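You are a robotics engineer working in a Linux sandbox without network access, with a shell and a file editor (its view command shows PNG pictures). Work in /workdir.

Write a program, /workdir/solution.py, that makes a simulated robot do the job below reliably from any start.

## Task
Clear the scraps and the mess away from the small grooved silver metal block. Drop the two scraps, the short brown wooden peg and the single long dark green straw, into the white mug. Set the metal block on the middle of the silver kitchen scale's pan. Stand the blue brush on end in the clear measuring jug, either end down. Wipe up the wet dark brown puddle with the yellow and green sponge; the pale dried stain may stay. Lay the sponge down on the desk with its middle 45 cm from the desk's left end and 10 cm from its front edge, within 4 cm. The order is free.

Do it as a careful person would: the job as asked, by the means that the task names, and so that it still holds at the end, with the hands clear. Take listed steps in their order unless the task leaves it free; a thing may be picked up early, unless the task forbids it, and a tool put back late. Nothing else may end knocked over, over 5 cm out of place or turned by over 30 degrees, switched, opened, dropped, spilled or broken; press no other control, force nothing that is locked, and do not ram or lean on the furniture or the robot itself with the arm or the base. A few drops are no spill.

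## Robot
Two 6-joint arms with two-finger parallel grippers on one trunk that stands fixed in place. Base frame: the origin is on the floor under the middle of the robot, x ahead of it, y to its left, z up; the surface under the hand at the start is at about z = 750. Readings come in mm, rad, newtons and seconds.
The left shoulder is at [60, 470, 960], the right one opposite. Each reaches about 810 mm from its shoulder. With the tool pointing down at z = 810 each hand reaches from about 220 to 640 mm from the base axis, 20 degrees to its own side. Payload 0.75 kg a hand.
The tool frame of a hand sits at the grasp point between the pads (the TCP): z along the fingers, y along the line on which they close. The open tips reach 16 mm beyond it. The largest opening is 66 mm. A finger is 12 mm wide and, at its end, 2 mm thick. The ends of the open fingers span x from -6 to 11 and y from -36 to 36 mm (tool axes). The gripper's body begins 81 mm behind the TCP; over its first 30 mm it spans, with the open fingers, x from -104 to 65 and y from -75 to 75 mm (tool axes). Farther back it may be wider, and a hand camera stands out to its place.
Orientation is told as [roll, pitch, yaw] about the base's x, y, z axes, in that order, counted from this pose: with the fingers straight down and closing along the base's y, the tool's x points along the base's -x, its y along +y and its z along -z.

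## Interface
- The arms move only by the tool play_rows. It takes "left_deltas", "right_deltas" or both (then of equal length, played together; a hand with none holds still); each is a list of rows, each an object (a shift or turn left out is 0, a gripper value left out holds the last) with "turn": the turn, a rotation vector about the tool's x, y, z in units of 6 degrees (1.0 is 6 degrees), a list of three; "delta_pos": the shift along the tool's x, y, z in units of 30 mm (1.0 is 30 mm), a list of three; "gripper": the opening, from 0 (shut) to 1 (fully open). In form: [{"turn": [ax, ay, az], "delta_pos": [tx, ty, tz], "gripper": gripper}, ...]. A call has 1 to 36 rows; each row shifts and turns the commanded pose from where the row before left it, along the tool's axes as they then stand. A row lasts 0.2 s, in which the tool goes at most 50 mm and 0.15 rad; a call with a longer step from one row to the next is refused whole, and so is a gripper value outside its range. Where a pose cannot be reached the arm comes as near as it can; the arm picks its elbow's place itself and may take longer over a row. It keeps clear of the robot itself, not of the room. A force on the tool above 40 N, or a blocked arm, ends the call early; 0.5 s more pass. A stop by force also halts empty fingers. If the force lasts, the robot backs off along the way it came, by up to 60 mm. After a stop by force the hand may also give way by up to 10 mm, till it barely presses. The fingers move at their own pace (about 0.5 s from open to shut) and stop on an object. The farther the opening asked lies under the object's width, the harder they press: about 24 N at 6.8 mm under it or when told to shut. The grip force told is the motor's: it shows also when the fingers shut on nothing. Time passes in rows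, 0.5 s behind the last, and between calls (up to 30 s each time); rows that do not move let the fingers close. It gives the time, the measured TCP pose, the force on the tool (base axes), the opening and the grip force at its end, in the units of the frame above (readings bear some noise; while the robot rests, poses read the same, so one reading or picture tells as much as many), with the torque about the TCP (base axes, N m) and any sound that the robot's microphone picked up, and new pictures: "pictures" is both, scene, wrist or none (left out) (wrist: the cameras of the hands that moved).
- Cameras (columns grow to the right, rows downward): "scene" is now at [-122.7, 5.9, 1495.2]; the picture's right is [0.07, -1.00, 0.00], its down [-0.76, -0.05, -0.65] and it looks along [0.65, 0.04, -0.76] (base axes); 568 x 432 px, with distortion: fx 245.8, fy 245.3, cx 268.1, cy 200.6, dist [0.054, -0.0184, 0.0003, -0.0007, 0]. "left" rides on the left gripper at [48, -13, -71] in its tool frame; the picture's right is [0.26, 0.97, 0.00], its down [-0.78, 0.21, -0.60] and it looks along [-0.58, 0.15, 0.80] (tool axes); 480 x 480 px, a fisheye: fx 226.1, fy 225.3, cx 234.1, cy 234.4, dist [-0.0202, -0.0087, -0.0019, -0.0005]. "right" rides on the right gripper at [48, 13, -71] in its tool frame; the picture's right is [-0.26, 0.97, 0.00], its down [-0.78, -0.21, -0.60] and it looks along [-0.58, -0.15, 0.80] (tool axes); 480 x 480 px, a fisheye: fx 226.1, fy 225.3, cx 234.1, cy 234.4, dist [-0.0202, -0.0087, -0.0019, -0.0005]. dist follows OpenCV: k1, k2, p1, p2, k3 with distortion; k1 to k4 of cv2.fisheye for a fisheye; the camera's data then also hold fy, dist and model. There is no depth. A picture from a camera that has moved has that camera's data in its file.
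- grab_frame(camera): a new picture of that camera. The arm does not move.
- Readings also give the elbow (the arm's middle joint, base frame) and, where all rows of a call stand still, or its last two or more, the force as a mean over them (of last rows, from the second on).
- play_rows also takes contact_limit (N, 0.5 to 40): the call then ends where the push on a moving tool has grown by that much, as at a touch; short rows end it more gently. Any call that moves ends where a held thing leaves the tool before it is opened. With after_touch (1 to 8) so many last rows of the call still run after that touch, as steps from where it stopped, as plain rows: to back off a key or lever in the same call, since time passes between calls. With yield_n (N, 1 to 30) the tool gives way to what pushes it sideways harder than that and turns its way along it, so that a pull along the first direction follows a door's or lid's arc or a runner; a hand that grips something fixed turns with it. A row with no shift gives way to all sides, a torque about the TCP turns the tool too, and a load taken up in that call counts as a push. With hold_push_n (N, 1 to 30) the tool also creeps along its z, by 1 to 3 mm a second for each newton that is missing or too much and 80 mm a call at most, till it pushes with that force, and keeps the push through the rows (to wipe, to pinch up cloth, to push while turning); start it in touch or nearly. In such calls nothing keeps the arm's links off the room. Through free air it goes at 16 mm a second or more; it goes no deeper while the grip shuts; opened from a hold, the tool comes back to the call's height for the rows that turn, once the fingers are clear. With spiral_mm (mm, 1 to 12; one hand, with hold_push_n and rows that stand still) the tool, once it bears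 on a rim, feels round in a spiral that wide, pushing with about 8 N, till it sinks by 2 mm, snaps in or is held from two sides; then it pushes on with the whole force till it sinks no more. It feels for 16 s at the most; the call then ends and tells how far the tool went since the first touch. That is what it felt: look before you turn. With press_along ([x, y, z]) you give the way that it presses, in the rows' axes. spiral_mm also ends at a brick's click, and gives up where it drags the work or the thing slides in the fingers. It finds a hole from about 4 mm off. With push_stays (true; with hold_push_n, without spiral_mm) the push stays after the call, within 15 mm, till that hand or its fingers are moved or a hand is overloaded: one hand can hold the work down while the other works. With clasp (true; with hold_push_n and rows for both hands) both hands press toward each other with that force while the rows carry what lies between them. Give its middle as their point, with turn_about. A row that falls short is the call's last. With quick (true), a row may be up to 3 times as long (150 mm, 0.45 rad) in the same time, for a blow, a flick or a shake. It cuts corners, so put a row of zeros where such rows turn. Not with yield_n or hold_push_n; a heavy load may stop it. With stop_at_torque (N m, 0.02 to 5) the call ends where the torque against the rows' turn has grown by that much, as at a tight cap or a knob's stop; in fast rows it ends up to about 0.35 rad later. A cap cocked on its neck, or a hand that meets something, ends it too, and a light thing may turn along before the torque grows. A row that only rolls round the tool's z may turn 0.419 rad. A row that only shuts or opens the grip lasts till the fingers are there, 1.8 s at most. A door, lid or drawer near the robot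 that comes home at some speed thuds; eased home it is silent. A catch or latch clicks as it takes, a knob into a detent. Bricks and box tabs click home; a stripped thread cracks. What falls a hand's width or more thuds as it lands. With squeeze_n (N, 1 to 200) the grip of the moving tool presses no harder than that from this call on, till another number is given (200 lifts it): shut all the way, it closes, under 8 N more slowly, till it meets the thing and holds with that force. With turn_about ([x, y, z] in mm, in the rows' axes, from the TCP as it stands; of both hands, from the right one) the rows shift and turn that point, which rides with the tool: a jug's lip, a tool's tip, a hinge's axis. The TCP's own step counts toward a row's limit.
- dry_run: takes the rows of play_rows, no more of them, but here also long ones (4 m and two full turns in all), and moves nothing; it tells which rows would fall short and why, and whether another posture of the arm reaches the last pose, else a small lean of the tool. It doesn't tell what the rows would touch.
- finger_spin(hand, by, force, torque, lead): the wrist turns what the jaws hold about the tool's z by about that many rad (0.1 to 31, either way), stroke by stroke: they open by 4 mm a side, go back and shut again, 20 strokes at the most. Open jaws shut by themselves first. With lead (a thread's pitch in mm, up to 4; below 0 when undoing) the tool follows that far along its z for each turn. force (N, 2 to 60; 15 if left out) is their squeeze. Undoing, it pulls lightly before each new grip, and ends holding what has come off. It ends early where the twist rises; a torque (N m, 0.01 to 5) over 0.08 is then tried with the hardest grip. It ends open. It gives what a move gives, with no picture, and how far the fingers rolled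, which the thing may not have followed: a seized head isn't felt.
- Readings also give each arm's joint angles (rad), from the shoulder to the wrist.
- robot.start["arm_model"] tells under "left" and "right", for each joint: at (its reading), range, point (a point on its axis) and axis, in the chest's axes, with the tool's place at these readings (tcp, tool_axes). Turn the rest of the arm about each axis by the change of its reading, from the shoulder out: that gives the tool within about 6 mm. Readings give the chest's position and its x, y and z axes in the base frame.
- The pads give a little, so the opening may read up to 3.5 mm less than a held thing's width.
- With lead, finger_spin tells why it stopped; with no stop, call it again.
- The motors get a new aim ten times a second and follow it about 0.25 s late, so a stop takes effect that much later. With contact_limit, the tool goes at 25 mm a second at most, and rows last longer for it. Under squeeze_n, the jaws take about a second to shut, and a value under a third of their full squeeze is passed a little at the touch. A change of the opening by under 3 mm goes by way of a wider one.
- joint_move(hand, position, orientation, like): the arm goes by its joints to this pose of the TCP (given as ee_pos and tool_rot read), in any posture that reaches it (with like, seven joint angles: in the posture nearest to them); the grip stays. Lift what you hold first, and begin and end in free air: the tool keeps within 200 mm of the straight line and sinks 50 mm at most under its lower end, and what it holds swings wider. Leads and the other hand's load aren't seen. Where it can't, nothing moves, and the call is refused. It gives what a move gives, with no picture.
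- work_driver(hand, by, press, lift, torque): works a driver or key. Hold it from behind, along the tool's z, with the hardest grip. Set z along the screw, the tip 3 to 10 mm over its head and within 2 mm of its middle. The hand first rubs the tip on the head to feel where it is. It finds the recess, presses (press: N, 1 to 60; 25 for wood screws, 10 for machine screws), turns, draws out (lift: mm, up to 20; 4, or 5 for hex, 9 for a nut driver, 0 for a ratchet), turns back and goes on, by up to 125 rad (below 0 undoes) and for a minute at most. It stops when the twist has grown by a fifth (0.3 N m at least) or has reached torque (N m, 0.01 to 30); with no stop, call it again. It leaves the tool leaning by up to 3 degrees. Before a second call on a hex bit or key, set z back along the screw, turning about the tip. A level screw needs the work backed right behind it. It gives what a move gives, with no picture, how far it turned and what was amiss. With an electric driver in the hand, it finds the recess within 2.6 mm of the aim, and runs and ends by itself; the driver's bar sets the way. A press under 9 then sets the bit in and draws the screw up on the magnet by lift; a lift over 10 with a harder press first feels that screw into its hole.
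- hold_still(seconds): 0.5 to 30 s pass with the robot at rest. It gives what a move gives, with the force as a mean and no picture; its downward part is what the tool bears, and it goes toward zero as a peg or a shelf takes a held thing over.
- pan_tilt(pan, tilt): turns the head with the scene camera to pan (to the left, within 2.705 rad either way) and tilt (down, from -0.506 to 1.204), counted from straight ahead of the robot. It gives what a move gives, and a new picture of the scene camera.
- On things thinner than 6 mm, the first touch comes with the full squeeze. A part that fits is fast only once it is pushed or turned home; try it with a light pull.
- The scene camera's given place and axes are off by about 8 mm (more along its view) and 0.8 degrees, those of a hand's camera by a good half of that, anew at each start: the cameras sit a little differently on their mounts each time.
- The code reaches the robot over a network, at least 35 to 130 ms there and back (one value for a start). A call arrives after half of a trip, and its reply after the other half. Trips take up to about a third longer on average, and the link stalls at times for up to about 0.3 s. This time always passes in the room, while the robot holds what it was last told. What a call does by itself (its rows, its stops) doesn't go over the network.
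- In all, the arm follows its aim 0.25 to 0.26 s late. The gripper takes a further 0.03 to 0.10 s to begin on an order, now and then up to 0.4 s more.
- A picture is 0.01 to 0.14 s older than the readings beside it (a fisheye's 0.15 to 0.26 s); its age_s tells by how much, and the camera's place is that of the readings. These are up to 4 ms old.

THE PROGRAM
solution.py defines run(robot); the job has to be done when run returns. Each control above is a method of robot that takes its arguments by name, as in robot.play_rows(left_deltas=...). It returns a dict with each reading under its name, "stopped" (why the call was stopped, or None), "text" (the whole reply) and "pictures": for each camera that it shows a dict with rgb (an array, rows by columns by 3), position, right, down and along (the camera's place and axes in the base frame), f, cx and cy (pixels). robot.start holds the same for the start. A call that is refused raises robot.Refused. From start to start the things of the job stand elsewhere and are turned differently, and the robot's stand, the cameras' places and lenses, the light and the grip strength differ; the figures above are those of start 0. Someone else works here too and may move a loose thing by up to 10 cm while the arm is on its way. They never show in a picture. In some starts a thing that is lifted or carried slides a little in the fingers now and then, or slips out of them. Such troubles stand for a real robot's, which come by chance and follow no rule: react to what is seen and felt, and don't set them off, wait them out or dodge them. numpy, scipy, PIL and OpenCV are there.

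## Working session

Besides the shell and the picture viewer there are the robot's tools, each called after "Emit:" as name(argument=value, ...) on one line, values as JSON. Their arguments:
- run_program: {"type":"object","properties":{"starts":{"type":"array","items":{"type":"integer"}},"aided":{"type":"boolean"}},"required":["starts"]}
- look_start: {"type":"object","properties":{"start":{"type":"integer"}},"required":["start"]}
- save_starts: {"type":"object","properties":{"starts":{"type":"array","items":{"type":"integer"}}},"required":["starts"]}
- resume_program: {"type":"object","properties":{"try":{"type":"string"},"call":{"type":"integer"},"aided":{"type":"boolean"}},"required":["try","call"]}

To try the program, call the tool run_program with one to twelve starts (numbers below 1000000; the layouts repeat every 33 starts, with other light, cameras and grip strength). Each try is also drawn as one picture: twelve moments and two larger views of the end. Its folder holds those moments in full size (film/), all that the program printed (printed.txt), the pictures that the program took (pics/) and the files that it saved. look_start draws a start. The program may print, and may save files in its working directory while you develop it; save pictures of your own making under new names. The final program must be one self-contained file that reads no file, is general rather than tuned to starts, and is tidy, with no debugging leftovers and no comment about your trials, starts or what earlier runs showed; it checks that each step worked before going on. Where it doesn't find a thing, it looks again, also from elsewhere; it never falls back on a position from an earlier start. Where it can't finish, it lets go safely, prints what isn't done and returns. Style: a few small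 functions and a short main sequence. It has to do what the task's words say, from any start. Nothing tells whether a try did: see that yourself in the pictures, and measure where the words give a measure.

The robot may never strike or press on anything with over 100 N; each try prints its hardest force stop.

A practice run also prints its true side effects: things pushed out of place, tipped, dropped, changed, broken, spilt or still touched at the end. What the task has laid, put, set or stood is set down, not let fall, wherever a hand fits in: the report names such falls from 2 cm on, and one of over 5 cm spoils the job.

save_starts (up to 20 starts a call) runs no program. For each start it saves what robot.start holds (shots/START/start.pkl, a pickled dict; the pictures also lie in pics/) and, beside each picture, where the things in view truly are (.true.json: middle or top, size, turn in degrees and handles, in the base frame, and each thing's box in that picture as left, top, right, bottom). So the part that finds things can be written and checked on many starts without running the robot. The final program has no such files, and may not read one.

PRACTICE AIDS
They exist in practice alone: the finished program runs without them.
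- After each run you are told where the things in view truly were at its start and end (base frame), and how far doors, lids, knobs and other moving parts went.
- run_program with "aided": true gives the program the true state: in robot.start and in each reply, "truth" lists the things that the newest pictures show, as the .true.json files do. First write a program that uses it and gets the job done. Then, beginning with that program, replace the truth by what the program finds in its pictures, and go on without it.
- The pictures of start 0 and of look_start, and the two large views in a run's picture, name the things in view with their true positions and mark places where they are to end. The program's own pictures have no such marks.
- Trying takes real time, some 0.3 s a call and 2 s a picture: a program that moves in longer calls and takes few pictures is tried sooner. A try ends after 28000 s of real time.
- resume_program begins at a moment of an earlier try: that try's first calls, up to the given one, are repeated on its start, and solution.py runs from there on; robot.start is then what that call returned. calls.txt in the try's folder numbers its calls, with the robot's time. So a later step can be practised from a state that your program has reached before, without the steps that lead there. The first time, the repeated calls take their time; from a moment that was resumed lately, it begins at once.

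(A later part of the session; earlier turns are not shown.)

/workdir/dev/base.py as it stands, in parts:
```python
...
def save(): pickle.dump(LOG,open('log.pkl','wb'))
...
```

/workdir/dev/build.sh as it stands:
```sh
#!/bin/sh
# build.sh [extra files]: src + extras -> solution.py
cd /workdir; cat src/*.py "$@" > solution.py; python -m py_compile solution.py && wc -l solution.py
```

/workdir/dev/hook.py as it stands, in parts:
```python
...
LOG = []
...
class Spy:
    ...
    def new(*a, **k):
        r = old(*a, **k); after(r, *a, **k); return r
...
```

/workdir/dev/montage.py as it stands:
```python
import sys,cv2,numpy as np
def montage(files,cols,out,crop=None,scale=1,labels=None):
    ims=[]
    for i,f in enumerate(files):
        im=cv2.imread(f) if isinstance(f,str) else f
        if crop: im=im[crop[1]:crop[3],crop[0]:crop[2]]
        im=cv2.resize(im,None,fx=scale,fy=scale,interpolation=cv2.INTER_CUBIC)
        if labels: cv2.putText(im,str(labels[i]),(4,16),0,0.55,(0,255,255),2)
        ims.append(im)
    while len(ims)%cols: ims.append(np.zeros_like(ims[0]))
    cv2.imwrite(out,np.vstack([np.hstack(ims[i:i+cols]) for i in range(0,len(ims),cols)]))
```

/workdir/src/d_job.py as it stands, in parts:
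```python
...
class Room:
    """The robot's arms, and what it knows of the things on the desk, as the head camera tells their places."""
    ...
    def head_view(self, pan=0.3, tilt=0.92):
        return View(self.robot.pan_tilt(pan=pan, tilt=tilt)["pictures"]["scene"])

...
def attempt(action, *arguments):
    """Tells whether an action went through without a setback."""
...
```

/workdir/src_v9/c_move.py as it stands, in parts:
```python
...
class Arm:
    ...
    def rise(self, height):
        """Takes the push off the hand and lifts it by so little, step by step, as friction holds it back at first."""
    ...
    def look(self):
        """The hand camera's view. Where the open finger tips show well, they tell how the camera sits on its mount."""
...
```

```bash
cd /workdir; cat src/d_job.py
```

```text
# ---------------------------------------------------------------- knowing where things are

# Upright posts that cover each thing: (along, across, radius, height).
POSTS = {
    "block": [(0, 0, 26, 20)],
    "peg": [(x, 0, 6, 9) for x in range(-20, 21, 10)],
    "straw": [(x, 0, 5, 6) for x in range(-60, 61, 12)],
    "sponge": [(x, y, 22, 32) for x in (-27, 0, 27) for y in (-12, 12)],
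    "brush": [(x, 0, 15, 30) for x in range(-115, 90, 20)] + [(102, 0, 26, 40)],
    "scale": [(x, y, 30, 18) for x in range(-85, 86, 34) for y in range(-60, 61, 30)],
    "mug": [(0, 0, 41, 95), (0, 0, 70, 85)],
    "jug": [(0, 0, 64, 145), (0, 0, 90, 135)],
    "standing brush": [(0, 0, 95, 245)],
}
FIXTURES = ("scale", "mug", "jug", "desk's corner")


def placed(points, thing):
    """Points of a thing's own frame in the base frame."""
    return np.array(points, float) @ turn_about_z(thing.angle).T + thing.at


def moved(thing, shift):
    return thing._replace(at=thing.at + shift)


def pan_middle(scale):
    """The pan lies behind the scale's display and keys."""
    return scale.at + 18 * heading(wrap(scale.angle, 180)) + 18 * UP


def sponge_goal(corner):
    """10 cm from the front edge and 45 cm from the left end, less 7 mm by which the models misplace sponge and edge."""
    return placed([100 - 7, -450, 0], corner)


def sight_line(view, place, height):
    """Where the line of sight to a place passes at that height above it."""
    return place + (view.position - place) * height / (view.position[2] - place[2])


class Room:
    """The robot's arms, and what it knows of the things on the desk, as the head camera tells their places."""

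    def __init__(self, robot):
        self.robot = robot
        self.left, self.right = Arm(robot, "left"), Arm(robot, "right")
        self.things, self.handled, self.wet = {}, {}, NOTHING
        self.put_in, self.wiped, self.misses = set(), False, []

    def head_view(self, pan=0.3, tilt=0.92):
        return View(self.robot.pan_tilt(pan=pan, tilt=tilt)["pictures"]["scene"])

    def survey(self):
        """Looks the desk over. A scrap that shows through the mug's mouth lies inside, not behind it."""
        view = self.head_view()
        found = {name: find(view, model) for name, model in MODELS.items()}
        found.update({name: found[name] or self.things.get(name) for name in FIXTURES})
        found["sponge"] = found["sponge"] or find(view, TIPPED_MODELS["sponge"])
        if found["scale"] and not found["block"]:
            found["block"] = find(view, BLOCK_ON_PAN, pan_middle(found["scale"]), 75)
        if "brush" in self.put_in and find(view, BRUSH_IN_JUG, found["jug"].at, 45):
            found.update({"standing brush": found["jug"], "brush": None})
        for name in self.put_in - {"brush"}:
            if found[name] and gap(sight_line(view, found[name].at, RIM), found["mug"].at) < 50:
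                found[name] = None
        self.things = {name: thing for name, thing in found.items() if thing}
        self.wet = max(self.wet, wet_places(view), key=len)

    def other_views(self):
        yield self.head_view(0.6, 0.8)
        yield self.head_view(0.0, 1.05)
        for arm, place in ((self.left, (320, 400)), (self.left, (420, 180)), (self.right, (340, -130))):
            arm.travel([*place, DESK + 270, bearing(place - arm.shoulder[:2]) + 150, 0, 0], self.posts())
            view = arm.look()
            arm.travel(arm.rest, self.posts())
            yield view

    def need(self, name):
        """The thing as last seen; if the survey missed it, it is looked for from elsewhere."""
        if name not in self.things:
            sightings = (find(view, (CLOSE_MODELS if view.close else MODELS)[name]) for view in self.other_views())
            thing = next(filter(None, sightings), None)
            if thing is None:
                raise Setback(f"the {name} is nowhere to be seen")
            self.things[name] = thing
        return self.things[name]

    def inset(self, place):
        """How far a place lies from the desk's front edge and its left end."""
        corner = self.need("desk's corner").at
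        return min(place[0] - corner[0], corner[1] - place[1])

    def posts(self, *ignored):
        posts = [(*placed([x, y, 0], thing)[:2], radius, thing.at[2] + height) for name, thing in self.things.items()
                 if name not in ignored for x, y, radius, height in POSTS.get(name, [])]
        return np.array(posts + [(0, 0, 1, 0)], float)


def sight(arm, model, expected, limit, depth=0):
    """The thing as the hand's camera shows it, no farther than limit from where it is expected."""
    thing = find(arm.look(), model, expected.at, limit + 60, expected.angle, depth)
    if thing is None or gap(thing.at, expected.at) > limit or abs(thing.angle - expected.angle) > 30:
        raise Setback(f"the {arm.side} hand's camera does not show the thing where it was")
    return thing


# ---------------------------------------------------------------- picking up and setting down

Hold = namedtuple("Hold", [
    "spots", "turns",  # where along a thing it may be held, and at which turns to it
    "leans", "rolls",  # the wanted, least and most lean, and the rolls with which the hand may come in
    "opening", "squeeze", "widths",  # how far the fingers open, how hard they squeeze, and how wide they may then stay
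    "tips",  # how far they rise from the desk before they shut
    "body"])  # points that outline it
HOLDS = {
    "block": Hold([0], grid(range(0, 360, 90), [-20, -10, 0, 10, 20]).sum(1), (0, -20, 25), [0],
                  60, FULL_SQUEEZE, (33, 42), 3, grid([-19, 19], [-19, 19], [0, 20])),
    "tipped block": Hold([0], [90, 270], (-20, -25, -15), [0], 60, FULL_SQUEEZE, (33, 42), 8,
                         grid([-19, 19], [-10, 10], [0, 38])),
    "peg": Hold([0, -8, 8], [0, 180], (0, -20, 30), [0], 28, FULL_SQUEEZE, (4, 12), 0, grid([-25, 0, 25], [0], [4])),
    "straw": Hold([-30, 30, -40, 40, -50, 50], [0, 180], (-15, -25, 25), [0], 26, FULL_SQUEEZE, (2, 10), 0,
                  grid([-61, -30, 0, 30, 61], [0], [3])),
    "sponge": Hold([0], [0, 180], (5, -20, 20), [-28, 28], OPEN, 10, (28, 52), 12,
                   grid([-45, 0, 45], [-30, 30], [0, 32])),
    "brush": Hold([-70], [0], (15, -20, 25), [0], 42, FULL_SQUEEZE, (19, 29), 4,
                  [(x, 0, np.interp(x, [-125, -65, 20, 100], [15, 18, 27, 36])) for x in range(-125, 120, 12)]
                  + [(125, 0, 21)]),
}
Grasp = namedtuple("Grasp", "spot turn lean roll")
FINGER_TIPS = np.array([2.5, 0.0, 16.0])
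HIGH_LOOK, LOW_LOOK = 115, 48  # how high the finger tips hover
DRAWING = {"block": (2, 0), "sponge": (4, 15)}  # the push in newtons, and how far behind the middle it bears
STROKES = 5  # to and fro, in each lane of the wiping


def grasp_pose(thing, grasp):
    """The pose with the finger tips down on both sides of the thing."""
    return pose_with(FINGER_TIPS, placed([grasp.spot, 0, 0], thing), thing.angle + grasp.turn, grasp.lean)


def way_in(thing, grasp):
    """The poses by which the open fingers get astride the thing, down to about 16 mm above its foot.

    The sponge is nearly as wide as they open, and a finger that catches its edge rolls it over. So the hand
    is rolled: its lower finger comes down well beside the sponge, and shoves it along while the other one follows.
    """
    pose = grasp_pose(thing, grasp)
    if grasp.roll == 0:
        return [raised(pose, 36), raised(pose, 16)]
    side = -np.sign(grasp.roll)
    tip, outward = FINGER_TIPS + [0, side * OPEN / 2, 0], side * heading(pose[3] + 90)
    return [pose_with(tip, thing.at + aside * outward + height * UP, pose[3], grasp.lean, share * grasp.roll)
            for aside, height, share in ((47, 60, 1), (47, 26, 1), (47, 20, 1), (21, 20, 1), (6, 20, 0))]


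def plan_grasp(room, arm, name, shift=0):
    """A long thing is best held with its longer end toward the tool's +x, so that it can be turned upright."""
    hold, thing = HOLDS[name], moved(room.need(name), shift)
    wanted, least, most = hold.leans
    options = []
    for grasp in map(Grasp._make, grid(hold.spots, hold.turns, np.arange(least, most + 1, 5), hold.rolls)):
        way = way_in(thing, grasp)
        backward = name == "straw" and grasp.spot * np.cos(np.radians(grasp.turn)) < 0
        slant = abs(grasp.lean - (-wanted if backward else wanted))
        failures = sum(np.linalg.norm(wrap(way[0] - pose)) < 25 for pose in room.misses)
        cost = (0.3 * slant + 15 * backward + 0.2 * abs(grasp.spot) + 0.4 * abs(wrap(grasp.turn, 90))
                + 0.02 * abs(arm.swivel(way[-1])) + 12 * failures)
        if name == "sponge":
            cost += 0.4 * slant + 3.5 * (max(45 - room.inset(way[-1]), 0) + max(22 - arm.room_to_stand(way[1]), 0))
        poses = [raised(way[-1], -16), raised(grasp_pose(thing, grasp), 130), *subdivided(way[1:], 30, 10)]
        options.append((cost, poses, grasp))
    return arm.choose(options, hand_points(hold.opening), room.posts(name))


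def handier_arm(room, name):
    """The arm that gets at a thing better, and the merit of its grasp."""
    merits = {arm: plan_grasp(room, arm, name).merit for arm in (room.left, room.right)}
    return max(merits.items(), key=lambda pair: pair[1])


def sight_close(room, arm, name, expected, limit):
    on_pan = name == "block" and room.things[name].at[2] > DESK + 9
    model = BLOCK_ON_PAN if on_pan else BRUSH_HANDLE if name == "brush" else CLOSE_MODELS[name]
    return sight(arm, model, expected, limit, depth=2 if name in ("block", "sponge") else 0)


def hover_over(room, arm, name, grasp):
    """Brings the open fingers to just above their grasp, by the hand's camera; gives the thing as the arm reads it.

    The hand leans otherwise than it reads, so the thing seems to drift as the hand sinks; that drift is carried on.
    """
    room.handled[name] = room.things[name]
    thing = moved(room.things[name], arm.offset())
    arm.travel(raised(grasp_pose(thing, grasp), 140), room.posts())
    seen = []
    for height, limit, tolerance in ((HIGH_LOOK, 50, 16), (LOW_LOOK, 25, 7)):
        expected = thing
        for _ in range(3):
            arm.settle(raised(grasp_pose(thing, grasp), height))
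            thing = sight_close(room, arm, name, expected, limit)
            if gap(grasp_pose(thing, grasp), arm.position) < tolerance:
                break
        seen.append(grasp_pose(thing, grasp)[:3] * [1, 1, 0])
    return moved(thing, (seen[1] - seen[0]) * (LOW_LOOK - CLOSE_MODELS[name].height) / (HIGH_LOOK - LOW_LOOK))


def get_astride(room, arm, name, grasp):
    """Lowers the open fingers till they touch down on both sides of the thing; gives it as the arm reads it."""
    thing = hover_over(room, arm, name, grasp)
    arm.grip(HOLDS[name].opening)
    high, low, *shoving = way_in(thing, grasp)
    arm.ease(high)
    arm.ease(low)
    if shoving:
        arm.touch_down(2)
        arm.rise(20)
        for pose in [raised(pose, arm.aim[2] - shoving[0][2]) for pose in subdivided(shoving, 7, 4)]:
            arm.ease(pose)
    arm.touch_down(4)
    return moved(thing, (arm.position - grasp_pose(thing, grasp)[:3]) * UP)


def pick(room, arm, name):
    hold, grasp = HOLDS[name], arm.within_limits(plan_grasp(room, arm, name)).detail
    put_back(room, arm)
    arm.release()
    room.misses.append(way_in(room.things[name], grasp)[0])
    thing = get_astride(room, arm, name, grasp)
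    load = (placed(hold.body, thing) - raised(arm.aim, hold.tips)[:3]) @ tool_axes(arm.aim)
    arm.held, arm.load = name, load - [0, load[:, 1].mean(), 0]
    arm.rise(hold.tips)
    arm.picked_at = arm.aim
    arm.grip(0, hold.squeeze)
    if not (hold.widths[0] < arm.opening < hold.widths[1] and arm.holds()):
        arm.release(hold.opening)
        raise Setback(f"the fingers missed the {name}")
    room.misses.clear()
    arm.offsets.append((thing.at - room.things.pop(name).at)[:2])


def plan_set_down(room, arm, places, cost=lambda place: 0):
    """The hand drifts toward the shoulder as it rises, so the fingers are best opened across that line."""
    middle = arm.load.mean(0)
    rise = -((arm.load - middle) @ tool_axes(arm.picked_at).T)[:, 2].min()
    options = []
    for place in places:
        for swivel in range(-160, 161, 20):
            pose = pose_with(middle, place + rise * UP, bearing(place - arm.shoulder) + swivel, arm.picked_at[4])
            awkward = 0.4 * abs(wrap(swivel, 180)) + 0.02 * abs(swivel)
            options.append((cost(place) + awkward, [pose, raised(pose, 100)], None))
    plan = arm.choose(options, arm.shape(), room.posts(*["scale"] * int(places[0][2] > DESK + 9)))
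    return shifted(arm.within_limits(plan).poses[0], arm.offset())


def touch_with_load(room, arm, pose):
    """Lowers what the hand holds till it stands; a soft thing is hardly pressed."""
    arm.travel(raised(pose, 60), room.posts())
    arm.settle(raised(pose, 32))
    arm.ease(raised(pose, 14))
    arm.touch_down(2 if arm.held == "sponge" else 4)


def rock(room, arm):
    """Leans the hand to and fro about its finger tips, as far as there is room."""
    start, tips = arm.aim, carried(FINGER_TIPS, arm.aim)
    poses = [pose_with(FINGER_TIPS, tips, start[3], start[4] + lean, start[5]) for lean in range(-20, 21, 5)]
    poses = [pose for pose in poses if np.isfinite(arm.strain(pose)) and abs(pose[4]) < 31
             and min(arm.room_to_stand(pose), clearance(carried(OPEN_HAND, pose), room.posts())) > 10]
    for pose in poses[-1:] + poses[:1] + [start]:
        arm.follow(arm.way([arm.aim, pose], 30))


def sponge_share(view):
    return np.mean(view.maps["green"] > 0.5) + np.mean(view.maps["yellow"] > 0.5)


def sponge_stays_behind(arm):
    """Lifts the hand in two stages; a sponge that doesn't come along shrinks in the hand's picture each time."""
    share = sponge_share(arm.look())
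    for _ in range(2):
        arm.rise(38)
        before, share = share, sponge_share(arm.look())
        if share > 0.82 * before:
            return False
    return True


def leave_sponge(room, arm):
    """The sponge may cling to the open fingers, so they rock it loose; if it still comes along, it is lowered again."""
    for _ in range(4):
        arm.rise(4)
        arm.release()
        rock(room, arm)
        low = arm.aim
        if sponge_stays_behind(arm):
            return
        arm.ease(raised(low, 10))
        arm.touch_down(2)
    raise Setback("the sponge clings to the fingers")


def set_down(room, arm, pose):
    touch_with_load(room, arm, pose)
    if arm.held == "sponge":
        leave_sponge(room, arm)
    else:
        arm.release(min(arm.opening + 28, OPEN))
        arm.go(raised(arm.aim, 80), step=10)


def withdraw(room, arm):
    arm.travel(arm.rest, room.posts())
    room.survey()


def plan_drawing(room, arm, name):
    """How the shut fingers can best draw a flat thing to where there is room to grasp it."""
    thing, options = room.need(name), []
    for shift in np.vstack([circle(45, count=12), circle(75, count=12)]):
        body = placed(HOLDS[name].body, moved(thing, shift))
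        space = min(clearance(body, room.posts(name)), *map(room.inset, body), 10)
        cost = 50 - plan_grasp(room, arm, name, shift).merit + 5 * (10 - space) + 0.3 * np.linalg.norm(shift)
        for turn, lean in grid(range(0, 360, 20), [-20, 0, 20]):
            grasp = Grasp(0, turn, lean, 0)
            pose = raised(grasp_pose(thing, grasp), MODELS[name].height - 5)
            options.append((0.3 * cost + 0.2 * abs(lean), [pose, shifted(pose, shift)], (grasp, shift)))
    return arm.choose(options, OPEN_HAND, room.posts(name))


def draw_clear(room, arm, name, grasp, shift):
    push, behind = DRAWING[name]
    pose = shifted(grasp_pose(hover_over(room, arm, name, grasp), grasp), -behind * heading(bearing(shift)))
    arm.grip(0)
    arm.ease(raised(pose, MODELS[name].height + 8))
    arm.touch_down(push)
    arm.press(push, arm.way([arm.aim, shifted(arm.aim, shift)], 5))
    arm.go(raised(arm.aim, 60), step=20)


def make_room(room, name):
    """Draws a flat thing away from its neighbours while neither hand can get at it well."""
    for _ in range(2):
        arm, merit = handier_arm(room, name)
        if merit > -12 or (drawing := plan_drawing(room, arm, name)).merit <= merit + 10:
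            return
        draw_clear(room, arm, name, *drawing.detail)
        withdraw(room, arm)


def find_tipped(room, name):
    """After a thing was missed or lost, looks from close by whether it now stands on its edge; gives it if so."""
    if name not in room.handled or (name in room.things and not room.misses):
        return None
    place = room.things.get(name, room.handled[name]).at
    arm = min((room.left, room.right), key=lambda arm: gap(place, arm.shoulder))
    place = place + arm.offset()
    arm.travel(pose_with(FINGER_TIPS, place + 140 * UP, bearing(place - arm.shoulder) - 40), room.posts())
    view = arm.look()
    arm.travel(arm.rest, room.posts())
    thing = not find(view, CLOSE_MODELS[name], place, 110) and find(view, TIPPED_MODELS[name], place, 110)
    return thing and moved(thing, -arm.offset())


def turn_block_flat(room, block):
    """Lifts the block off its narrow side, and sets it down leaning so far that it settles flat."""
    room.things.pop("block", None)
    room.things["tipped block"] = block
    arm, _ = handier_arm(room, "tipped block")
    pick(room, arm, "tipped block")
    arm.picked_at = np.array([*arm.picked_at[:4], 30, 0])
    set_down(room, arm, plan_set_down(room, arm, [block.at]))
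    withdraw(room, arm)


def tip_sponge_flat(room, sponge):
    """The shut fingers push the sponge off its edge, toward the side where it has more room."""
    arm, options = room.left, []
    for turn, side, lean in grid([0, 180], [-90, 90], [-15, 0, 15]):
        across = heading(sponge.angle + side)
        poses = [pose_with(FINGER_TIPS, sponge.at + way * across + 44 * UP, sponge.angle + turn, lean)
                 for way in (-42, 25)]
        landing = sponge.at + 46 * across
        space = min(room.inset(landing), clearance(landing[None], room.posts("sponge")), 90)
        options.append((0.2 * abs(lean) - space, poses, None))
    plan = arm.within_limits(arm.choose(options, hand_points(0), room.posts("sponge")))
    start, end = (shifted(pose, arm.offset()) for pose in plan.poses)
    arm.grip(0)
    arm.travel(raised(start, 60), room.posts())
    arm.settle(start)
    arm.go(shifted(arm.aim, (end - start)[:3]), step=8)
    withdraw(room, arm)


def fetch(room, arm, name):
    """Picks a thing up; if this arm can't get at it well, the other first brings it to a free place between them."""
    if name in DRAWING:
        make_room(room, name)
    other = room.left if arm is room.right else room.right
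    if plan_grasp(room, arm, name).merit < min(plan_grasp(room, other, name).merit - 15, 10):
        front = room.need("desk's corner").at[0]
        places = grid(front + np.arange(50, 200, 10), np.arange(-100, 200, 20), [DESK])
        places = [place for place in places if gap(place, arm.shoulder) < 640]
        pick(room, other, name)
        pose = plan_set_down(room, other, places, lambda place: 0.4 * max(gap(place, arm.shoulder), 540))
        set_down(room, other, pose)
        withdraw(room, other)
    pick(room, arm, name)


def put_back(room, arm):
    """Sets down what the hand holds; a grip that has gone slack is shut anew before the thing is given up for lost."""
    if arm.held and not arm.holds():
        arm.grip(0, HOLDS[arm.held].squeeze)
    if arm.holds():
        set_down(room, arm, arm.picked_at)
    elif arm.held:
        arm.release()


# ---------------------------------------------------------------- the steps

def weigh_block(room):
    room.need("scale")
    if block := find_tipped(room, "block"):
        turn_block_flat(room, block)
    fetch(room, room.right, "block")
    set_down(room, room.right, plan_set_down(room, room.right, [pan_middle(room.need("scale"))]))


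def block_is_weighed(room):
    block, scale = room.things.get("block"), room.things.get("scale")
    return bool(block and scale) and np.linalg.norm(block.at - pan_middle(scale)) < 18


def plan_upright(room, arm, place, headroom):
    """The pose in which the long thing in the hand hangs nearly upright, with its far end at the place.

    The hand is best turned across the head camera's view, where it hides nothing.
    """
    near, far = sorted(arm.load[[0, -1]], key=np.linalg.norm)
    along = far - near
    side, droop = np.sign(along[0]), np.degrees(np.arctan2(along[2], abs(along[0])))
    options = []
    for slope, angle in grid([76, 82, 89], range(-180, 180, 10)):
        pose = pose_with(far, place, angle, side * (slope - droop))
        cost = 0.1 * abs(wrap(angle + 90 * (side - 1) + 75)) + 0.5 * abs(slope - 82)
        options.append((cost, [pose, raised(pose, headroom)], None))
    return arm.within_limits(arm.choose(options, hand_points(arm.opening), room.posts())).poses[0]


def find_rim(room, arm):
    """Looks down into the mug, and follows it if it has been moved; gives the mug as the arm reads it."""
    mug = moved(room.need("mug"), arm.offset())
    for _ in range(3):
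        pose = pose_with(np.array([45.0, 0, 105]), mug.at + RIM * UP, bearing(mug.at - arm.shoulder))
        arm.travel(raised(pose, 25), room.posts())
        arm.settle(pose)
        expected, mug = mug, sight(arm, MUG_FROM_ABOVE, mug, 130, depth=3)
        if gap(mug.at, expected.at) < 30:
            break
    arm.settle(pose_with(np.array([20.0, 0, 55]), mug.at + RIM * UP, *arm.aim[3:]))
    return sight(arm, MUG_FROM_CLOSE, mug, 25, depth=2)


def drop_in_mug(room, name):
    arm = room.left
    room.need("mug")
    fetch(room, arm, name)
    rim = find_rim(room, arm).at + RIM * UP
    if name == "straw":
        pose = plan_upright(room, arm, rim - 50 * UP, 110)
        arm.travel(raised(pose, 110), room.posts())
        arm.settle(raised(pose, 70))
    else:
        pose = pose_with(arm.load.mean(0), rim - 6 * UP, *arm.aim[3:])
        arm.settle(raised(pose, 22))
    arm.ease(pose)
    if not arm.holds():
        raise Setback(f"the {name} has left the fingers")
    arm.release(26)
    room.put_in.add(name)
    arm.go(raised(arm.aim, 100), step=20)


def is_in_mug(room, name):
    return name in room.put_in and name not in room.things


def fetch_sponge(room):
    """Picks the sponge up; gives the pose that lays it in its place."""
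    goal = sponge_goal(room.need("desk's corner"))
    if sponge := find_tipped(room, "sponge"):
        tip_sponge_flat(room, sponge)
    fetch(room, room.left, "sponge")
    return plan_set_down(room, room.left, [goal])


def strokes_over(wet, angle, width):
    """Where the sponge's middle goes, to and fro across that angle, to cover the wet places in lanes of that width."""
    axes = turn_about_z(angle)
    along, across, _ = (wet @ axes).T
    count = int(np.ceil((np.ptp(along) + 1) / width))
    middle, way = (along.min() + along.max()) / 2, []
    for lane in middle + (np.arange(count) - (count - 1) / 2) * np.ptp(along) / count:
        inside = across[abs(along - lane) < width / 2 + 1]
        if len(inside):
            spare = max(50 - np.ptp(inside), 20) / 2
            way += [axes @ [lane, end, DESK] for end in (inside.min() - spare, inside.max() + spare)] * STROKES
    return way


def wipe(room, arm):
    """Presses the sponge down a little and rubs it over the main wet cluster, broadside on if there is room."""
    wet = room.wet[np.linalg.norm(room.wet - room.wet[len(room.wet) // 2], axis=1) < 150]
    sole = arm.load[::2].mean(0)
    options = []
    for angle, turn, righting in grid(range(-180, 180, 15), [0, 90], [0, arm.picked_at[4] / 2]):
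        places = strokes_over(wet, angle + turn, 34 if turn else 64)
        poses = [pose_with(sole, place, angle, arm.picked_at[4] - righting) for place in places]
        ends = poses[::2 * STROKES] + poses[1::2 * STROKES]
        cramp = max(15 - min(arm.room_to_stand(shifted(pose, arm.offset())) for pose in ends), 0)
        cost = 2 * len(ends) + cramp + 0.1 * turn + 0.5 * abs(righting) + 0.02 * abs(arm.swivel(poses[0]))
        options.append((cost, ends, poses))
    plan = arm.within_limits(arm.choose(options, arm.shape(), room.posts()))
    poses = [shifted(pose, arm.offset()) for pose in plan.detail]
    touch_with_load(room, arm, poses[0])
    room.wiped = True
    arm.press(2, arm.way([arm.aim] + [arm.unwound(raised(pose, arm.aim[2] - pose[2])) for pose in poses], 8))


def wipe_puddle(room):
    """Wipes till the head camera shows the desk dry, and lays the sponge in its place."""
    if len(room.wet) == 0:
        room.wet = next(filter(len, map(wet_places, room.other_views())), NOTHING)
    if len(room.wet) == 0:
        raise Setback("the puddle is nowhere to be seen")
    arm, pose = room.left, fetch_sponge(room)
    for _ in range(3):
        if len(room.wet):
            attempt(wipe, room, arm)
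            arm.travel(raised(pose, 60), room.posts())
            room.wet = wet_places(room.head_view())
        if not arm.holds():
            raise Setback("the sponge has left the fingers")
    set_down(room, arm, pose)


def lay_sponge(room):
    set_down(room, room.left, fetch_sponge(room))


def desk_is_dry(room):
    return room.wiped and len(room.wet) == 0


def sponge_is_laid(room):
    sponge, corner = room.things.get("sponge"), room.things.get("desk's corner")
    return bool(sponge and corner) and gap(sponge.at, sponge_goal(corner)) < 26


def hang_over_jug(room, arm):
    """Hangs the brush over the jug, following that if it has been moved; gives the pose that stands it on the bottom.

    The hand's camera looks down along the brush, from a little to one side, where the fingers hide less of the jug.
    """
    for ahead, aside in ((10, 20), (25, 35), (-5, 35), (40, 15)):
        jug = room.need("jug")
        pose = shifted(plan_upright(room, arm, jug.at + 4 * UP, 175), arm.offset())
        if arm.aim[4] > -45:
            arm.travel([*raised(pose, 80)[:4], 0, 0], room.posts())
        spy = shifted(pose, turn_about_z(pose[3]) @ [-ahead, -aside, 175])
        arm.travel(raised(spy, 28), room.posts())
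        arm.settle(spy)
        room.things["jug"] = find(room.head_view(), MODELS["jug"], jug.at) or jug
        view = arm.look()
        mouth = find(view, JUG_FROM_ABOVE, jug.at + arm.offset(), 55)
        head = find(view, BRUSH_HEAD, arm.position + arm.axes @ arm.load[-3], 65, pose[3] + 180)
        if mouth and head and gap(room.things["jug"].at, jug.at) < 15:
            return np.array([*(arm.position + mouth.at - head.at)[:2], *pose[2:]])
    raise Setback("the hand's camera does not show both the jug and the brush")


def stand_brush(room):
    arm = room.left
    room.need("jug")
    fetch(room, arm, "brush")
    pose = hang_over_jug(room, arm)
    arm.settle(raised(pose, 165))
    arm.ease(raised(pose, 110))
    if not find(room.head_view(), MODELS["jug"], room.things["jug"].at, 8):
        raise Setback("the brush has caught on the jug")
    arm.ease(raised(pose, 60))
    arm.ease(raised(pose, 22))
    arm.touch_down(4)
    arm.release()
    room.put_in.add("brush")
    arm.go(shifted(arm.aim, -110 * arm.aim_axes[:, 2]), step=10)


def brush_stands(room):
    return "standing brush" in room.things


STEPS = [
    (weigh_block, block_is_weighed, "the block is not on the middle of the scale's pan"),
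    (partial(drop_in_mug, name="peg"), partial(is_in_mug, name="peg"), "the peg is not in the mug"),
    (partial(drop_in_mug, name="straw"), partial(is_in_mug, name="straw"), "the straw is not in the mug"),
    (stand_brush, brush_stands, "the brush does not stand in the jug"),
    (wipe_puddle, desk_is_dry, "the puddle is not wiped up"),
    (lay_sponge, sponge_is_laid, "the sponge is not in its place"),
]


def attempt(action, *arguments):
    """Tells whether an action went through without a setback."""
    try:
        action(*arguments)
    except Setback as setback:
        print(setback)
        return False
    return True


def persist(arm, action, *arguments):
    """Tries a move of the arm twice, and once more after unfolding the arm."""
    if not any(attempt(action, *arguments) for _ in range(2)) and attempt(arm.unfold):
        attempt(action, *arguments)


def recover(room):
    """Sets down whatever the hands hold, takes them out of the head camera's way and looks the desk over."""
    for arm in (room.left, room.right):
        persist(arm, put_back, room, arm)
        persist(arm, arm.travel, arm.rest, room.posts())
    room.survey()


def see_to(room, step, is_done, tries):
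    """Does a step, and again if need be, till the pictures show that it has worked."""
    for _ in range(tries):
        if not is_done(room):
            attempt(step, room)
            recover(room)


def run(robot):
    room = Room(robot)
    recover(room)
    for tries in (4, 2):
        for step, is_done, _ in STEPS:
            see_to(room, step, is_done, tries)
    undone = [fault for _, is_done, fault in STEPS if not is_done(room)]
    print("Not done: " + "; ".join(undone) if undone else "All done.")
```

```bash
cd /workdir; cat src/c_move.py; sed -n 205,235p runs/047*start1018/calls.txt 2>/dev/null || ls runs | tail -12
```

```text
# ---------------------------------------------------------------- moving
# A pose is (x, y, z, angle, lean, roll): the fingers close across the heading angle, lean toward it and roll about it.

OPEN = 66.0
FULL_SQUEEZE = 200
NOTHING = np.zeros((0, 3))
DOWNWARD = np.diag([-1.0, 1.0, -1.0])  # the tool's axes when its angles are all 0
Plan = namedtuple("Plan", "merit poses detail")


class Setback(Exception):
    """A step did not go as it should."""


def tool_axes(pose):
    return Rotation.from_euler("ZXY", [pose[3], pose[5], -pose[4]], degrees=True).as_matrix() @ DOWNWARD


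def pose_with(point, place, angle, lean=0, roll=0):
    """The pose that brings a point of the tool's frame to a place."""
    pose = np.array([*place, angle, lean, roll], float)
    return shifted(pose, -tool_axes(pose) @ point)


def shifted(pose, shift):
    return np.array(pose, float) + [*shift, 0, 0, 0]


def raised(pose, height):
    return shifted(pose, height * UP)


def subdivided(poses, shift, turn):
    """Poses along the lines from the first pose through the others, at most that shift and that turn apart."""
    way = []
    for start, end in zip(poses, poses[1:]):
        count = max(np.linalg.norm((end - start)[:3]) / shift, np.linalg.norm((end - start)[3:]) / turn, 1)
        way += list(np.linspace(start, end, int(np.ceil(count)) + 1)[1:])
    return way


def hand_points(opening):
    """Points on the fingers, their rail, the two cameras and the wrist, in the tool's frame."""
    fingers = [(x, side * (opening / 2 + thick), z) for side in (1, -1)
               for z, thick, ends in ((16, 3, (-5, 10)), (0, 11, (-11, 13)), (-25, 21, (-18, 17)), (-55, 28, (-26, 20)))
               for x in ends]
    rail = grid([-35, 28], [-75, -50, -25, 0, 25, 50, 75], [-77])
    return np.vstack([fingers, rail, grid([-104, -70], [-22, 22], [-81, -125]), grid([65], [-28, 0, 28], [-64, -90]),
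                      circle(50, -130, 8), circle(45, -200, 8)])


OPEN_HAND = hand_points(OPEN)


def carried(points, pose):
    """Points of the tool's frame in the base frame."""
    return pose[:3] + points @ tool_axes(pose).T


def clearance(points, posts):
    """How far points keep from upright posts, each (x, y, radius, top)."""
    beside = np.linalg.norm(points[:, None, :2] - posts[:, :2], axis=-1) - posts[:, 2]
    return np.maximum(beside, points[:, None, 2] - posts[:, 3]).min()


class Arm:
    """One arm. Its soft joints trail their aim, so the aim is taken up anew wherever the hand has come down to rest."""
    LINK, HAND, BEND, SWIVEL = 303.0, 200.0, 115.0, 163.0
    EASY_REACH, FULL_REACH = 560.0, 588.0  # of the wrist; near the full reach, friction reads as a great force
    STAND_FRONT, STAND_TOP = 162.0, 878.0

    def __init__(self, robot, side):
        self.robot, self.side = robot, side
        self.shoulder = np.add(robot.start["chest position"], robot.start["arm_model"][side]["point"][1])
        self.rest = np.array([250, 600 if side == "left" else -450, 1080, 0, 0, 0], float)
        self.mount, self.mount_score = None, 0
        self.offsets = []
        self.held, self.load, self.picked_at = None, NOTHING, None
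        self.read(robot.start)
        self.aim_where_it_is()

    def read(self, reply):
        self.position = np.array(reply[self.side + "_ee_pos"], float)
        self.axes = Rotation.from_euler("xyz", reply[self.side + "_tool_rot"]).as_matrix() @ DOWNWARD
        self.opening = reply[self.side + "_grip_width"]
        self.squeeze = reply[self.side + "_grip_force"]

    def holds(self):
        return self.held is not None and self.opening > 2 and self.squeeze > 1.5

    def offset(self):
        """From a place as the head camera tells it to the same place as this arm reads it, learnt at each grasp."""
        return np.array([*np.median(self.offsets or [[0, 0]], 0), 0])

    def aim_where_it_is(self):
        angle, roll, pitch = Rotation.from_matrix(self.axes @ DOWNWARD).as_euler("ZXY", degrees=True)
        self.aim, self.aim_axes = self.unwound([*self.position, angle, -pitch, roll]), self.axes

    def to_wrist(self, pose):
        return pose[:3] - self.HAND * tool_axes(pose)[:, 2] - self.shoulder

    def swivel(self, pose):
        """How far the hand is turned from the way that the arm points."""
        return wrap(pose[3] - bearing(self.to_wrist(pose)))

    def unwound(self, pose):
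        """The same pose, with its angle within half a turn of the way that the arm points."""
        pose = np.array(pose, float)
        pose[3] = bearing(self.to_wrist(pose)) + self.swivel(pose)
        return pose

    def wrist_angles(self, pose):
        """How far the wrist is bent, the forearm twisted to bend it that way, and the hand spun."""
        wrist = self.to_wrist(pose)
        distance, waist = np.linalg.norm(wrist), bearing(wrist)
        slope = np.arcsin(wrist[2] / distance) - np.arccos(min(distance / 2 / self.LINK, 1))
        forearm, (_, jaws, fingers) = np.cos(slope) * heading(waist) + np.sin(slope) * UP, tool_axes(pose).T
        hinge = np.cross(forearm, fingers)
        hinge /= np.linalg.norm(hinge)
        return np.degrees(np.arccos(np.clip([forearm @ fingers, hinge @ heading(waist + 90), hinge @ jaws], -1, 1)))

    def within_reach(self, pose):
        """The nearest pose that doesn't overstretch, overbend or overwind the arm, and clears the robot's stand."""
        wrist = self.to_wrist(pose)
        waist = bearing(wrist)
        reach = np.interp(pose[2], [DESK + 110, DESK + 210], [self.FULL_REACH, self.EASY_REACH])
        excess = np.hypot(*wrist[:2]) - np.sqrt(reach ** 2 - wrist[2] ** 2)
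        pose = shifted(pose, -max(excess, 0) * heading(waist))
        while self.wrist_angles(pose)[0] > self.BEND and np.hypot(*self.to_wrist(pose)[:2]) > 200:
            pose = shifted(pose, -3 * heading(waist))
        pose[3] = np.clip(pose[3], waist - self.SWIVEL, waist + self.SWIVEL)
        pose[0] -= min(self.room_to_stand(pose), 0)
        return pose

    def room_to_stand(self, pose):
        x, _, z = carried(OPEN_HAND, pose).T
        return np.min(x + np.maximum(z - self.STAND_TOP, 0)) - self.STAND_FRONT

    def strain(self, pose):
        """0 for an easy pose, more near the arm's limits or with the wrist stretched out, and infinite beyond them."""
        distance = np.linalg.norm(self.to_wrist(pose))
        if not 170 < distance < self.FULL_REACH or abs(self.swivel(pose)) > self.SWIVEL - 8:
            return np.inf
        bend, twist, spin = self.wrist_angles(pose)
        if not 14 < bend < self.BEND or twist > 140 or spin > self.SWIVEL:
            return np.inf
        cramp = gap(self.within_reach(self.unwound(pose)), pose)
        return 12 * ramp(distance, 550, self.FULL_REACH) + 12 * ramp(bend, 26, 14) + 8 * ramp(twist, 90, 140) + cramp

    def choose(self, options, shape, posts):
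        """Of options, each (cost, poses, detail), the one that is easiest and leaves most room, as a plan."""
        def plan(cost, poses, detail):
            cost += max(self.strain(pose) for pose in poses)
            room = min(clearance(carried(shape, pose), posts) for pose in poses) if np.isfinite(cost) else 0
            return Plan(min(room, 30) + 2 * min(room, 10) - cost, poses, detail)
        return max((plan(*option) for option in options), key=lambda candidate: candidate.merit)

    def within_limits(self, plan):
        if not np.isfinite(plan.merit):
            raise Setback(f"the {self.side} arm does not reach that far")
        return plan

    def way(self, poses, step):
        """Poses along the lines from the first pose through the others, in steps that the arm can follow."""
        return subdivided(poses[:1] + [self.within_reach(pose) for pose in subdivided(poses, step, 6)], 45, 8)

    def play(self, rows, **options):
        """Tells whether the arm got through all the rows."""
        try:
            reply = self.robot.play_rows(**{self.side + "_deltas": rows}, **options)
        except self.robot.Refused as refusal:
            reply = {**self.robot.hold_still(seconds=0.5), "stopped": f"refused a move: {refusal}"}
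        self.read(reply)
        short = "out of reach" in reply["text"]
        if short or reply["stopped"]:
            self.aim_where_it_is()
        if reply["stopped"] and not self.false_alarm(reply["stopped"]):
            raise Setback(f"the {self.side} arm was {reply['stopped']}")
        return not (short or reply["stopped"])

    def false_alarm(self, stop):
        """A soft thing that gives way may be told as lost, and the friction of an outstretched arm as a push."""
        stretched = np.linalg.norm(self.to_wrist(self.aim)) > self.EASY_REACH and self.position[2] > DESK + 50
        return self.holds() if "left the tool" in stop else stretched and "force on the tool" in stop

    def row_to(self, pose):
        turn = Rotation.from_matrix(self.aim_axes.T @ tool_axes(pose)).as_rotvec(degrees=True)
        shift = (pose - self.aim)[:3] @ self.aim_axes
        self.aim, self.aim_axes = pose, tool_axes(pose)
        return {"turn": list(turn / 6), "delta_pos": list(shift / 30)}

    def follow(self, way, **options):
        return all(self.play([self.row_to(pose) for pose in way[first:first + 36]], **options)
                   for first in range(0, len(way), 36))

    def go(self, pose, step=30):
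        """Goes to a pose in a straight line; where the arm falls short on the way, it goes on from there."""
        pose = self.unwound(pose)
        for near_enough in (1, 12, 12):
            if np.linalg.norm(pose - self.aim) < near_enough or self.follow(self.way([self.aim, pose], step)):
                return
        raise Setback(f"the {self.side} arm does not get to its aim")

    def ease(self, pose):
        """Goes down slowly, which is when friction is least fickle."""
        self.go(pose, step=14)
        self.aim = np.array([*self.position, *self.aim[3:]])

    def settle(self, pose):
        self.go(raised(pose, max(self.aim[2] - pose[2], 28)))
        self.ease(pose)

    def press(self, force, way):
        """Follows the way while the hand sinks till it pushes down with that force."""
        self.follow(way, hold_push_n=force, press_along=list(-UP @ self.aim_axes))
        self.aim = np.array([*self.position, *self.aim[3:]])

    def touch_down(self, force):
        """Presses down till the hand sinks no more; the first push may only take up the friction."""
        self.press(force, [self.aim] * 10)
        for _ in range(8):
            height = self.position[2]
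            self.press(force, [self.aim] * 10)
            if height - self.position[2] < 1.5 * force:
                return
        raise Setback(f"the {self.side} hand feels nothing under it")

    def rise(self, height):
        """Takes the push off the hand and lifts it by so little, step by step, as friction holds it back at first."""
        top = self.position[2] + height
        self.go(raised(self.aim, height + 4), step=8)
        for _ in range(10):
            if self.position[2] < top - 1.5:
                self.go(raised(self.aim, top - self.position[2]), step=8)
        self.aim = np.array([*self.position, *self.aim[3:]])

    def grip(self, opening, squeeze=FULL_SQUEEZE):
        any(self.play([{"gripper": opening / OPEN}, {}, {}], squeeze_n=squeeze) for _ in range(3))

    def release(self, opening=OPEN):
        self.held, self.load = None, NOTHING
        self.grip(opening)

    def look(self):
        """The hand camera's view. Where the open finger tips show well, they tell how the camera sits on its mount."""
        view = View(self.robot.grab_frame(camera=self.side)["pictures"][self.side])
        in_tool = view.told_in(self.position, self.axes)
        tips = find(in_tool, OPEN_TIPS, (0, 0, 16), 9, depth=1.5) if self.opening > OPEN - 1 else None
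        if tips and tips.score > self.mount_score:
            self.mount, self.mount_score = in_tool.position - tips.at + 16 * UP, tips.score
        if self.mount_score:
            view.position = self.position + self.axes @ self.mount
        return view

    def shape(self):
        return np.vstack([hand_points(self.opening), self.load])

    def travel(self, pose, posts):
        """Rises as far as the things in the way need, and goes over to the pose or to above it."""
        pose, shape, posts = self.unwound(pose), self.shape(), np.vstack([posts, [0, 0, 2000, DESK + 25]])
        for height in np.arange(DESK, 1250, 20):
            start, end = (raised(corner, max(height - corner[2], 0)) for corner in (self.aim, pose))
            if all(clearance(carried(shape, passing), posts) > 55 for passing in [start] + self.way([start, end], 20)):
                break
        self.go(start, step=20)
        self.go(end)

    def unfold(self):
        """Goes to the rest pose by the joints, which frees an arm that has wound itself up."""
        position, joints = list(self.rest[:3]), self.robot.start[self.side + "_joint angles"]
        try:
            self.read(self.robot.joint_move(hand=self.side, position=position, orientation=[0, 0, 0], like=joints))
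        except self.robot.Refused as refusal:
            raise Setback(f"the {self.side} arm does not get back: {refusal}") from refusal
        self.aim_where_it_is()
205 364.9 s play_rows
206 372.7 s play_rows
207 375.3 s play_rows
208 378.6 s play_rows
209 382.0 s play_rows
210 383.0 s pan_tilt
211 386.7 s play_rows
212 387.7 s play_rows
213 390.3 s play_rows
214 392.9 s play_rows
215 395.4 s play_rows
216 396.2 s play_rows
217 397.0 s play_rows
218 397.8 s play_rows
219 398.6 s play_rows
220 399.4 s play_rows
221 400.8 s play_rows
222 402.2 s play_rows
223 404.2 s play_rows
224 405.6 s play_rows
225 407.4 s play_rows
226 412.8 s play_rows
227 414.4 s play_rows
228 417.2 s play_rows
229 421.6 s play_rows
230 422.7 s pan_tilt
231 429.0 s play_rows
232 434.2 s play_rows
233 435.4 s play_rows
234 435.5 s grab_frame
235 437.2 s play_rows
```

```bash
cd /workdir; diff src_v9/d_job.py src/d_job.py; diff src_v9/c_move.py src/c_move.py; diff src_v9/b_see.py src/b_see.py; cat dev/t_share.py; ls runs | tail -12
```

```text
273a274,288
> def sponge_share(view):
>     return np.mean(view.maps["green"] > 0.5) + np.mean(view.maps["yellow"] > 0.5)
> 
> 
> def sponge_stays_behind(arm):
>     """Lifts the hand in two stages; a sponge that doesn't come along shrinks in the hand's picture each time."""
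>     share = sponge_share(arm.look())
>     for _ in range(2):
>         arm.rise(38)
>         before, share = share, sponge_share(arm.look())
>         if share > 0.82 * before:
>             return False
>     return True
> 
> 
275c290
<     """The sponge may stay wedged between the open fingers, so they rock it loose, and then feel whether it came up."""
---
>     """The sponge may cling to the open fingers, so they rock it loose; if it still comes along, it is lowered again."""
278c293
<         arm.grip(OPEN)
---
>         arm.release()
280,283c295,296
<         arm.rise(42)
<         arm.grip(0, HOLDS["sponge"].squeeze)
<         if arm.opening < 8:
<             arm.release()
---
>         low = arm.aim
>         if sponge_stays_behind(arm):
285c298
<         arm.ease(raised(arm.aim, -30))
---
>         arm.ease(raised(low, 10))
287c300
<     raise Setback("the sponge sticks between the fingers")
---
>     raise Setback("the sponge clings to the fingers")
exec(open('/workdir/dev/t_side.py').read().split("if __name__")[0])
for f in sorted(glob.glob('runs/048_start1018/pics/*left.png'))[-7:]+['runs/047_start1018/pics/271_left.png','runs/047_start1018/pics/274_left.png']:
    v=View(loadpic(f)); print(f[-12:],round(v.position[2]),round(np.mean(v.maps['green']>.5),3),round(np.mean(v.maps['yellow']>.5),3))
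041_start1003
042_start1003
043_start1003
044_start1003
045_start1003
046_start1003
047_start1014
047_start1015
047_start1016
047_start1017
047_start1018
048_start1018
```

```bash
cd /workdir; cat > dev/x16.py <<'EOF'

def resumed(robot):
    st = dict(robot.start); st.setdefault("chest position", [0, 0, 960])
    st["arm_model"] = {s: {"point": [None, [60, y, 0]]} for s, y in (("left", 470), ("right", -470))}
    robot.start = st
    return Room(robot)
_share = sponge_share
def sponge_share(view):
    s = _share(view); r = LOG[-1][2]
    print("share", round(float(s), 3), "cam", view.position, [(t["centre"], t.get("tilt")) for t in r.get("truth", []) if t["name"] == "sponge"])
    return s
def _run(robot):
    room = resumed(robot); arm = room.left
    arm.held = "sponge"
    attempt(leave_sponge, room, arm)
    for _ in range(2):
        arm.rise(38); sponge_share(arm.look())
    room.head_view()
EOF
sh dev/build.sh dev/hook.py dev/x16.py
```

```text
1443 solution.py
```

Emit:
resume_program(try="047_start1018", call=215, aided=true)

```text
start 1018: the program ran to its end; ended at 415 s after 19 calls; force stops 0; side effects: none; picture: runs/049_start1018/film.png
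truly, at the start (base frame, mm): dowel middle [364.0, 25.0, 754.0], turned -90.0 degrees; mug middle [422.0, 255.0, 797.0], turned 4.0 degrees; long drinking straw middle [319.0, 218.0, 753.0], turned 20.0 degrees; aluminium offcut middle [328.0, 67.0, 760.0], turned 9.0 degrees; kitchen scale pan top [398.0, -110.0, 768.0], turned -90.0 degrees; dish brush middle [240.0, 60.0, 770.0], turned -90.0 degrees; measuring jug middle [473.0, 102.0, 822.0], turned -98.0 degrees; sponge middle [486.0, 450.0, 766.0]; desk front strip top [340.0, -450.0, 750.0], turned -90.0 degrees; dial middle [540.0, 250.0, 798.0], turned to 0.0 degrees (shut 0.0, open 355.0); kitchen timer middle [540.0, 250.0, 767.0], turned -90.0 degrees; function key middle [514.0, -392.0, 770.0], slid to -0.0 (shut 0.0, open 3.0)
truly, at the end (base frame, mm): mug middle [422.0, 255.0, 797.0], turned 4.0 degrees; long drinking straw middle [406.0, 268.0, 812.0], turned 133.0 degrees; aluminium offcut middle [404.0, -102.0, 778.0], turned -30.0 degrees; kitchen scale pan top [398.0, -110.0, 768.0], turned -90.0 degrees; dish brush middle [473.0, 103.0, 869.0], turned -68.0 degrees; measuring jug middle [490.0, 54.0, 822.0], turned -97.0 degrees; sponge middle [331.0, 56.0, 766.0]; desk front strip top [340.0, -450.0, 750.0], turned -90.0 degrees; kitchen scale middle [380.0, -110.0, 759.0], turned -90.0 degrees; kitchen scale tare button middle [294.0, -165.0, 769.0], slid to -0.0 (shut 0.0, open 2.0); dial middle [540.0, 250.0, 798.0], turned to 0.0 degrees (shut 0.0, open 355.0); kitchen timer middle [540.0, 250.0, 767.0], turned -90.0 degrees; control key middle [505.0, -368.0, 770.0], slid to -0.0 (shut 0.0, open 3.0); function key middle [514.0, -392.0, 770.0], slid to -0.0 (shut 0.0, open 3.0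); alt key middle [522.0, -415.0, 770.0], slid to -0.0 (shut 0.0, open 3.0); shift key middle [525.0, -368.0, 771.0], slid to -0.0 (shut 0.0, open 3.0)
truly, parts that move: dial turns from 0 (shut) to 355 (open) degrees: 0 at the start, 0 to 0 on the way, 0 at the end; function key slides from 0 (shut) to 3 (open) mm: -0 at the start, -0 to -0 on the way, -0 at the end; kitchen scale tare button slides from 0 (shut) to 2 (open) mm: -0 at the start, -0 to -0 on the way, -0 at the end; control key slides from 0 (shut) to 3 (open) mm: -0 at the start, -0 to -0 on the way, -0 at the end; alt key slides from 0 (shut) to 3 (open) mm: -0 at the start, -0 to -0 on the way, -0 at the end; shift key slides from 0 (shut) to 3 (open) mm: -0 at the start, -0 to -0 on the way, -0 at the end; letter z key slides from 0 (shut) to 3 (open) mm: -0 at the start, -0 to -0 on the way, -0 at the end
#10 share 0.126 cam [288.2 101.8 840.5] [([314.0, 49.0, 766.0], None)]
#12 share 0.093 cam [287.4 102.8 879.1] [([318.0, 51.0, 773.0], None)]
#14 share 0.051 cam [290.8 104.4 915.8] [([331.0, 56.0, 766.0], None)]
#16 share 0.034 cam [291.6 103.3 957.8] [([331.0, 56.0, 766.0], None)]
#18 share 0.023 cam [292.7 101.4 999.8] [([331.0, 56.0, 766.0], None)]
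```

```bash
cd /workdir; cat dev/pp.py; ls runs/049_start1018/pics; python - <<'EOF'
from PIL import Image
import glob
fs=sorted(glob.glob('runs/049_start1018/pics/*left.png'))[-5:]
ims=[Image.open(f).convert('RGB') for f in fs]
W=Image.new('RGB',(480*3,960))
for i,m in enumerate(ims): W.paste(m,(480*(i%3),480*(i//3)))
W.save('view/m.png')
EOF
```

```text
import sys,glob,cv2
sys.path.insert(0,'/workdir/dev')
from montage import montage
# pp.py RUN n n n  (numbers of saved pictures)
d=glob.glob('/workdir/runs/'+sys.argv[1])[0]; ims=[];lab=[]
for n in sys.argv[2:]:
    for f in sorted(glob.glob(f'{d}/pics/{int(n):03d}_*.png')):
        im=cv2.imread(f)
        if 'scene' in f: im=cv2.resize(im[110:270,210:370],(480,480),interpolation=cv2.INTER_CUBIC)
        ims.append(im); lab.append(f.split('/')[-1])
montage(ims,min(3,len(ims)),'/workdir/view/m.png',labels=lab)
264_left.json
264_left.png
266_left.json
266_left.png
268_left.json
268_left.png
270_left.json
270_left.png
272_left.json
272_left.png
273_scene.json
273_scene.png
```

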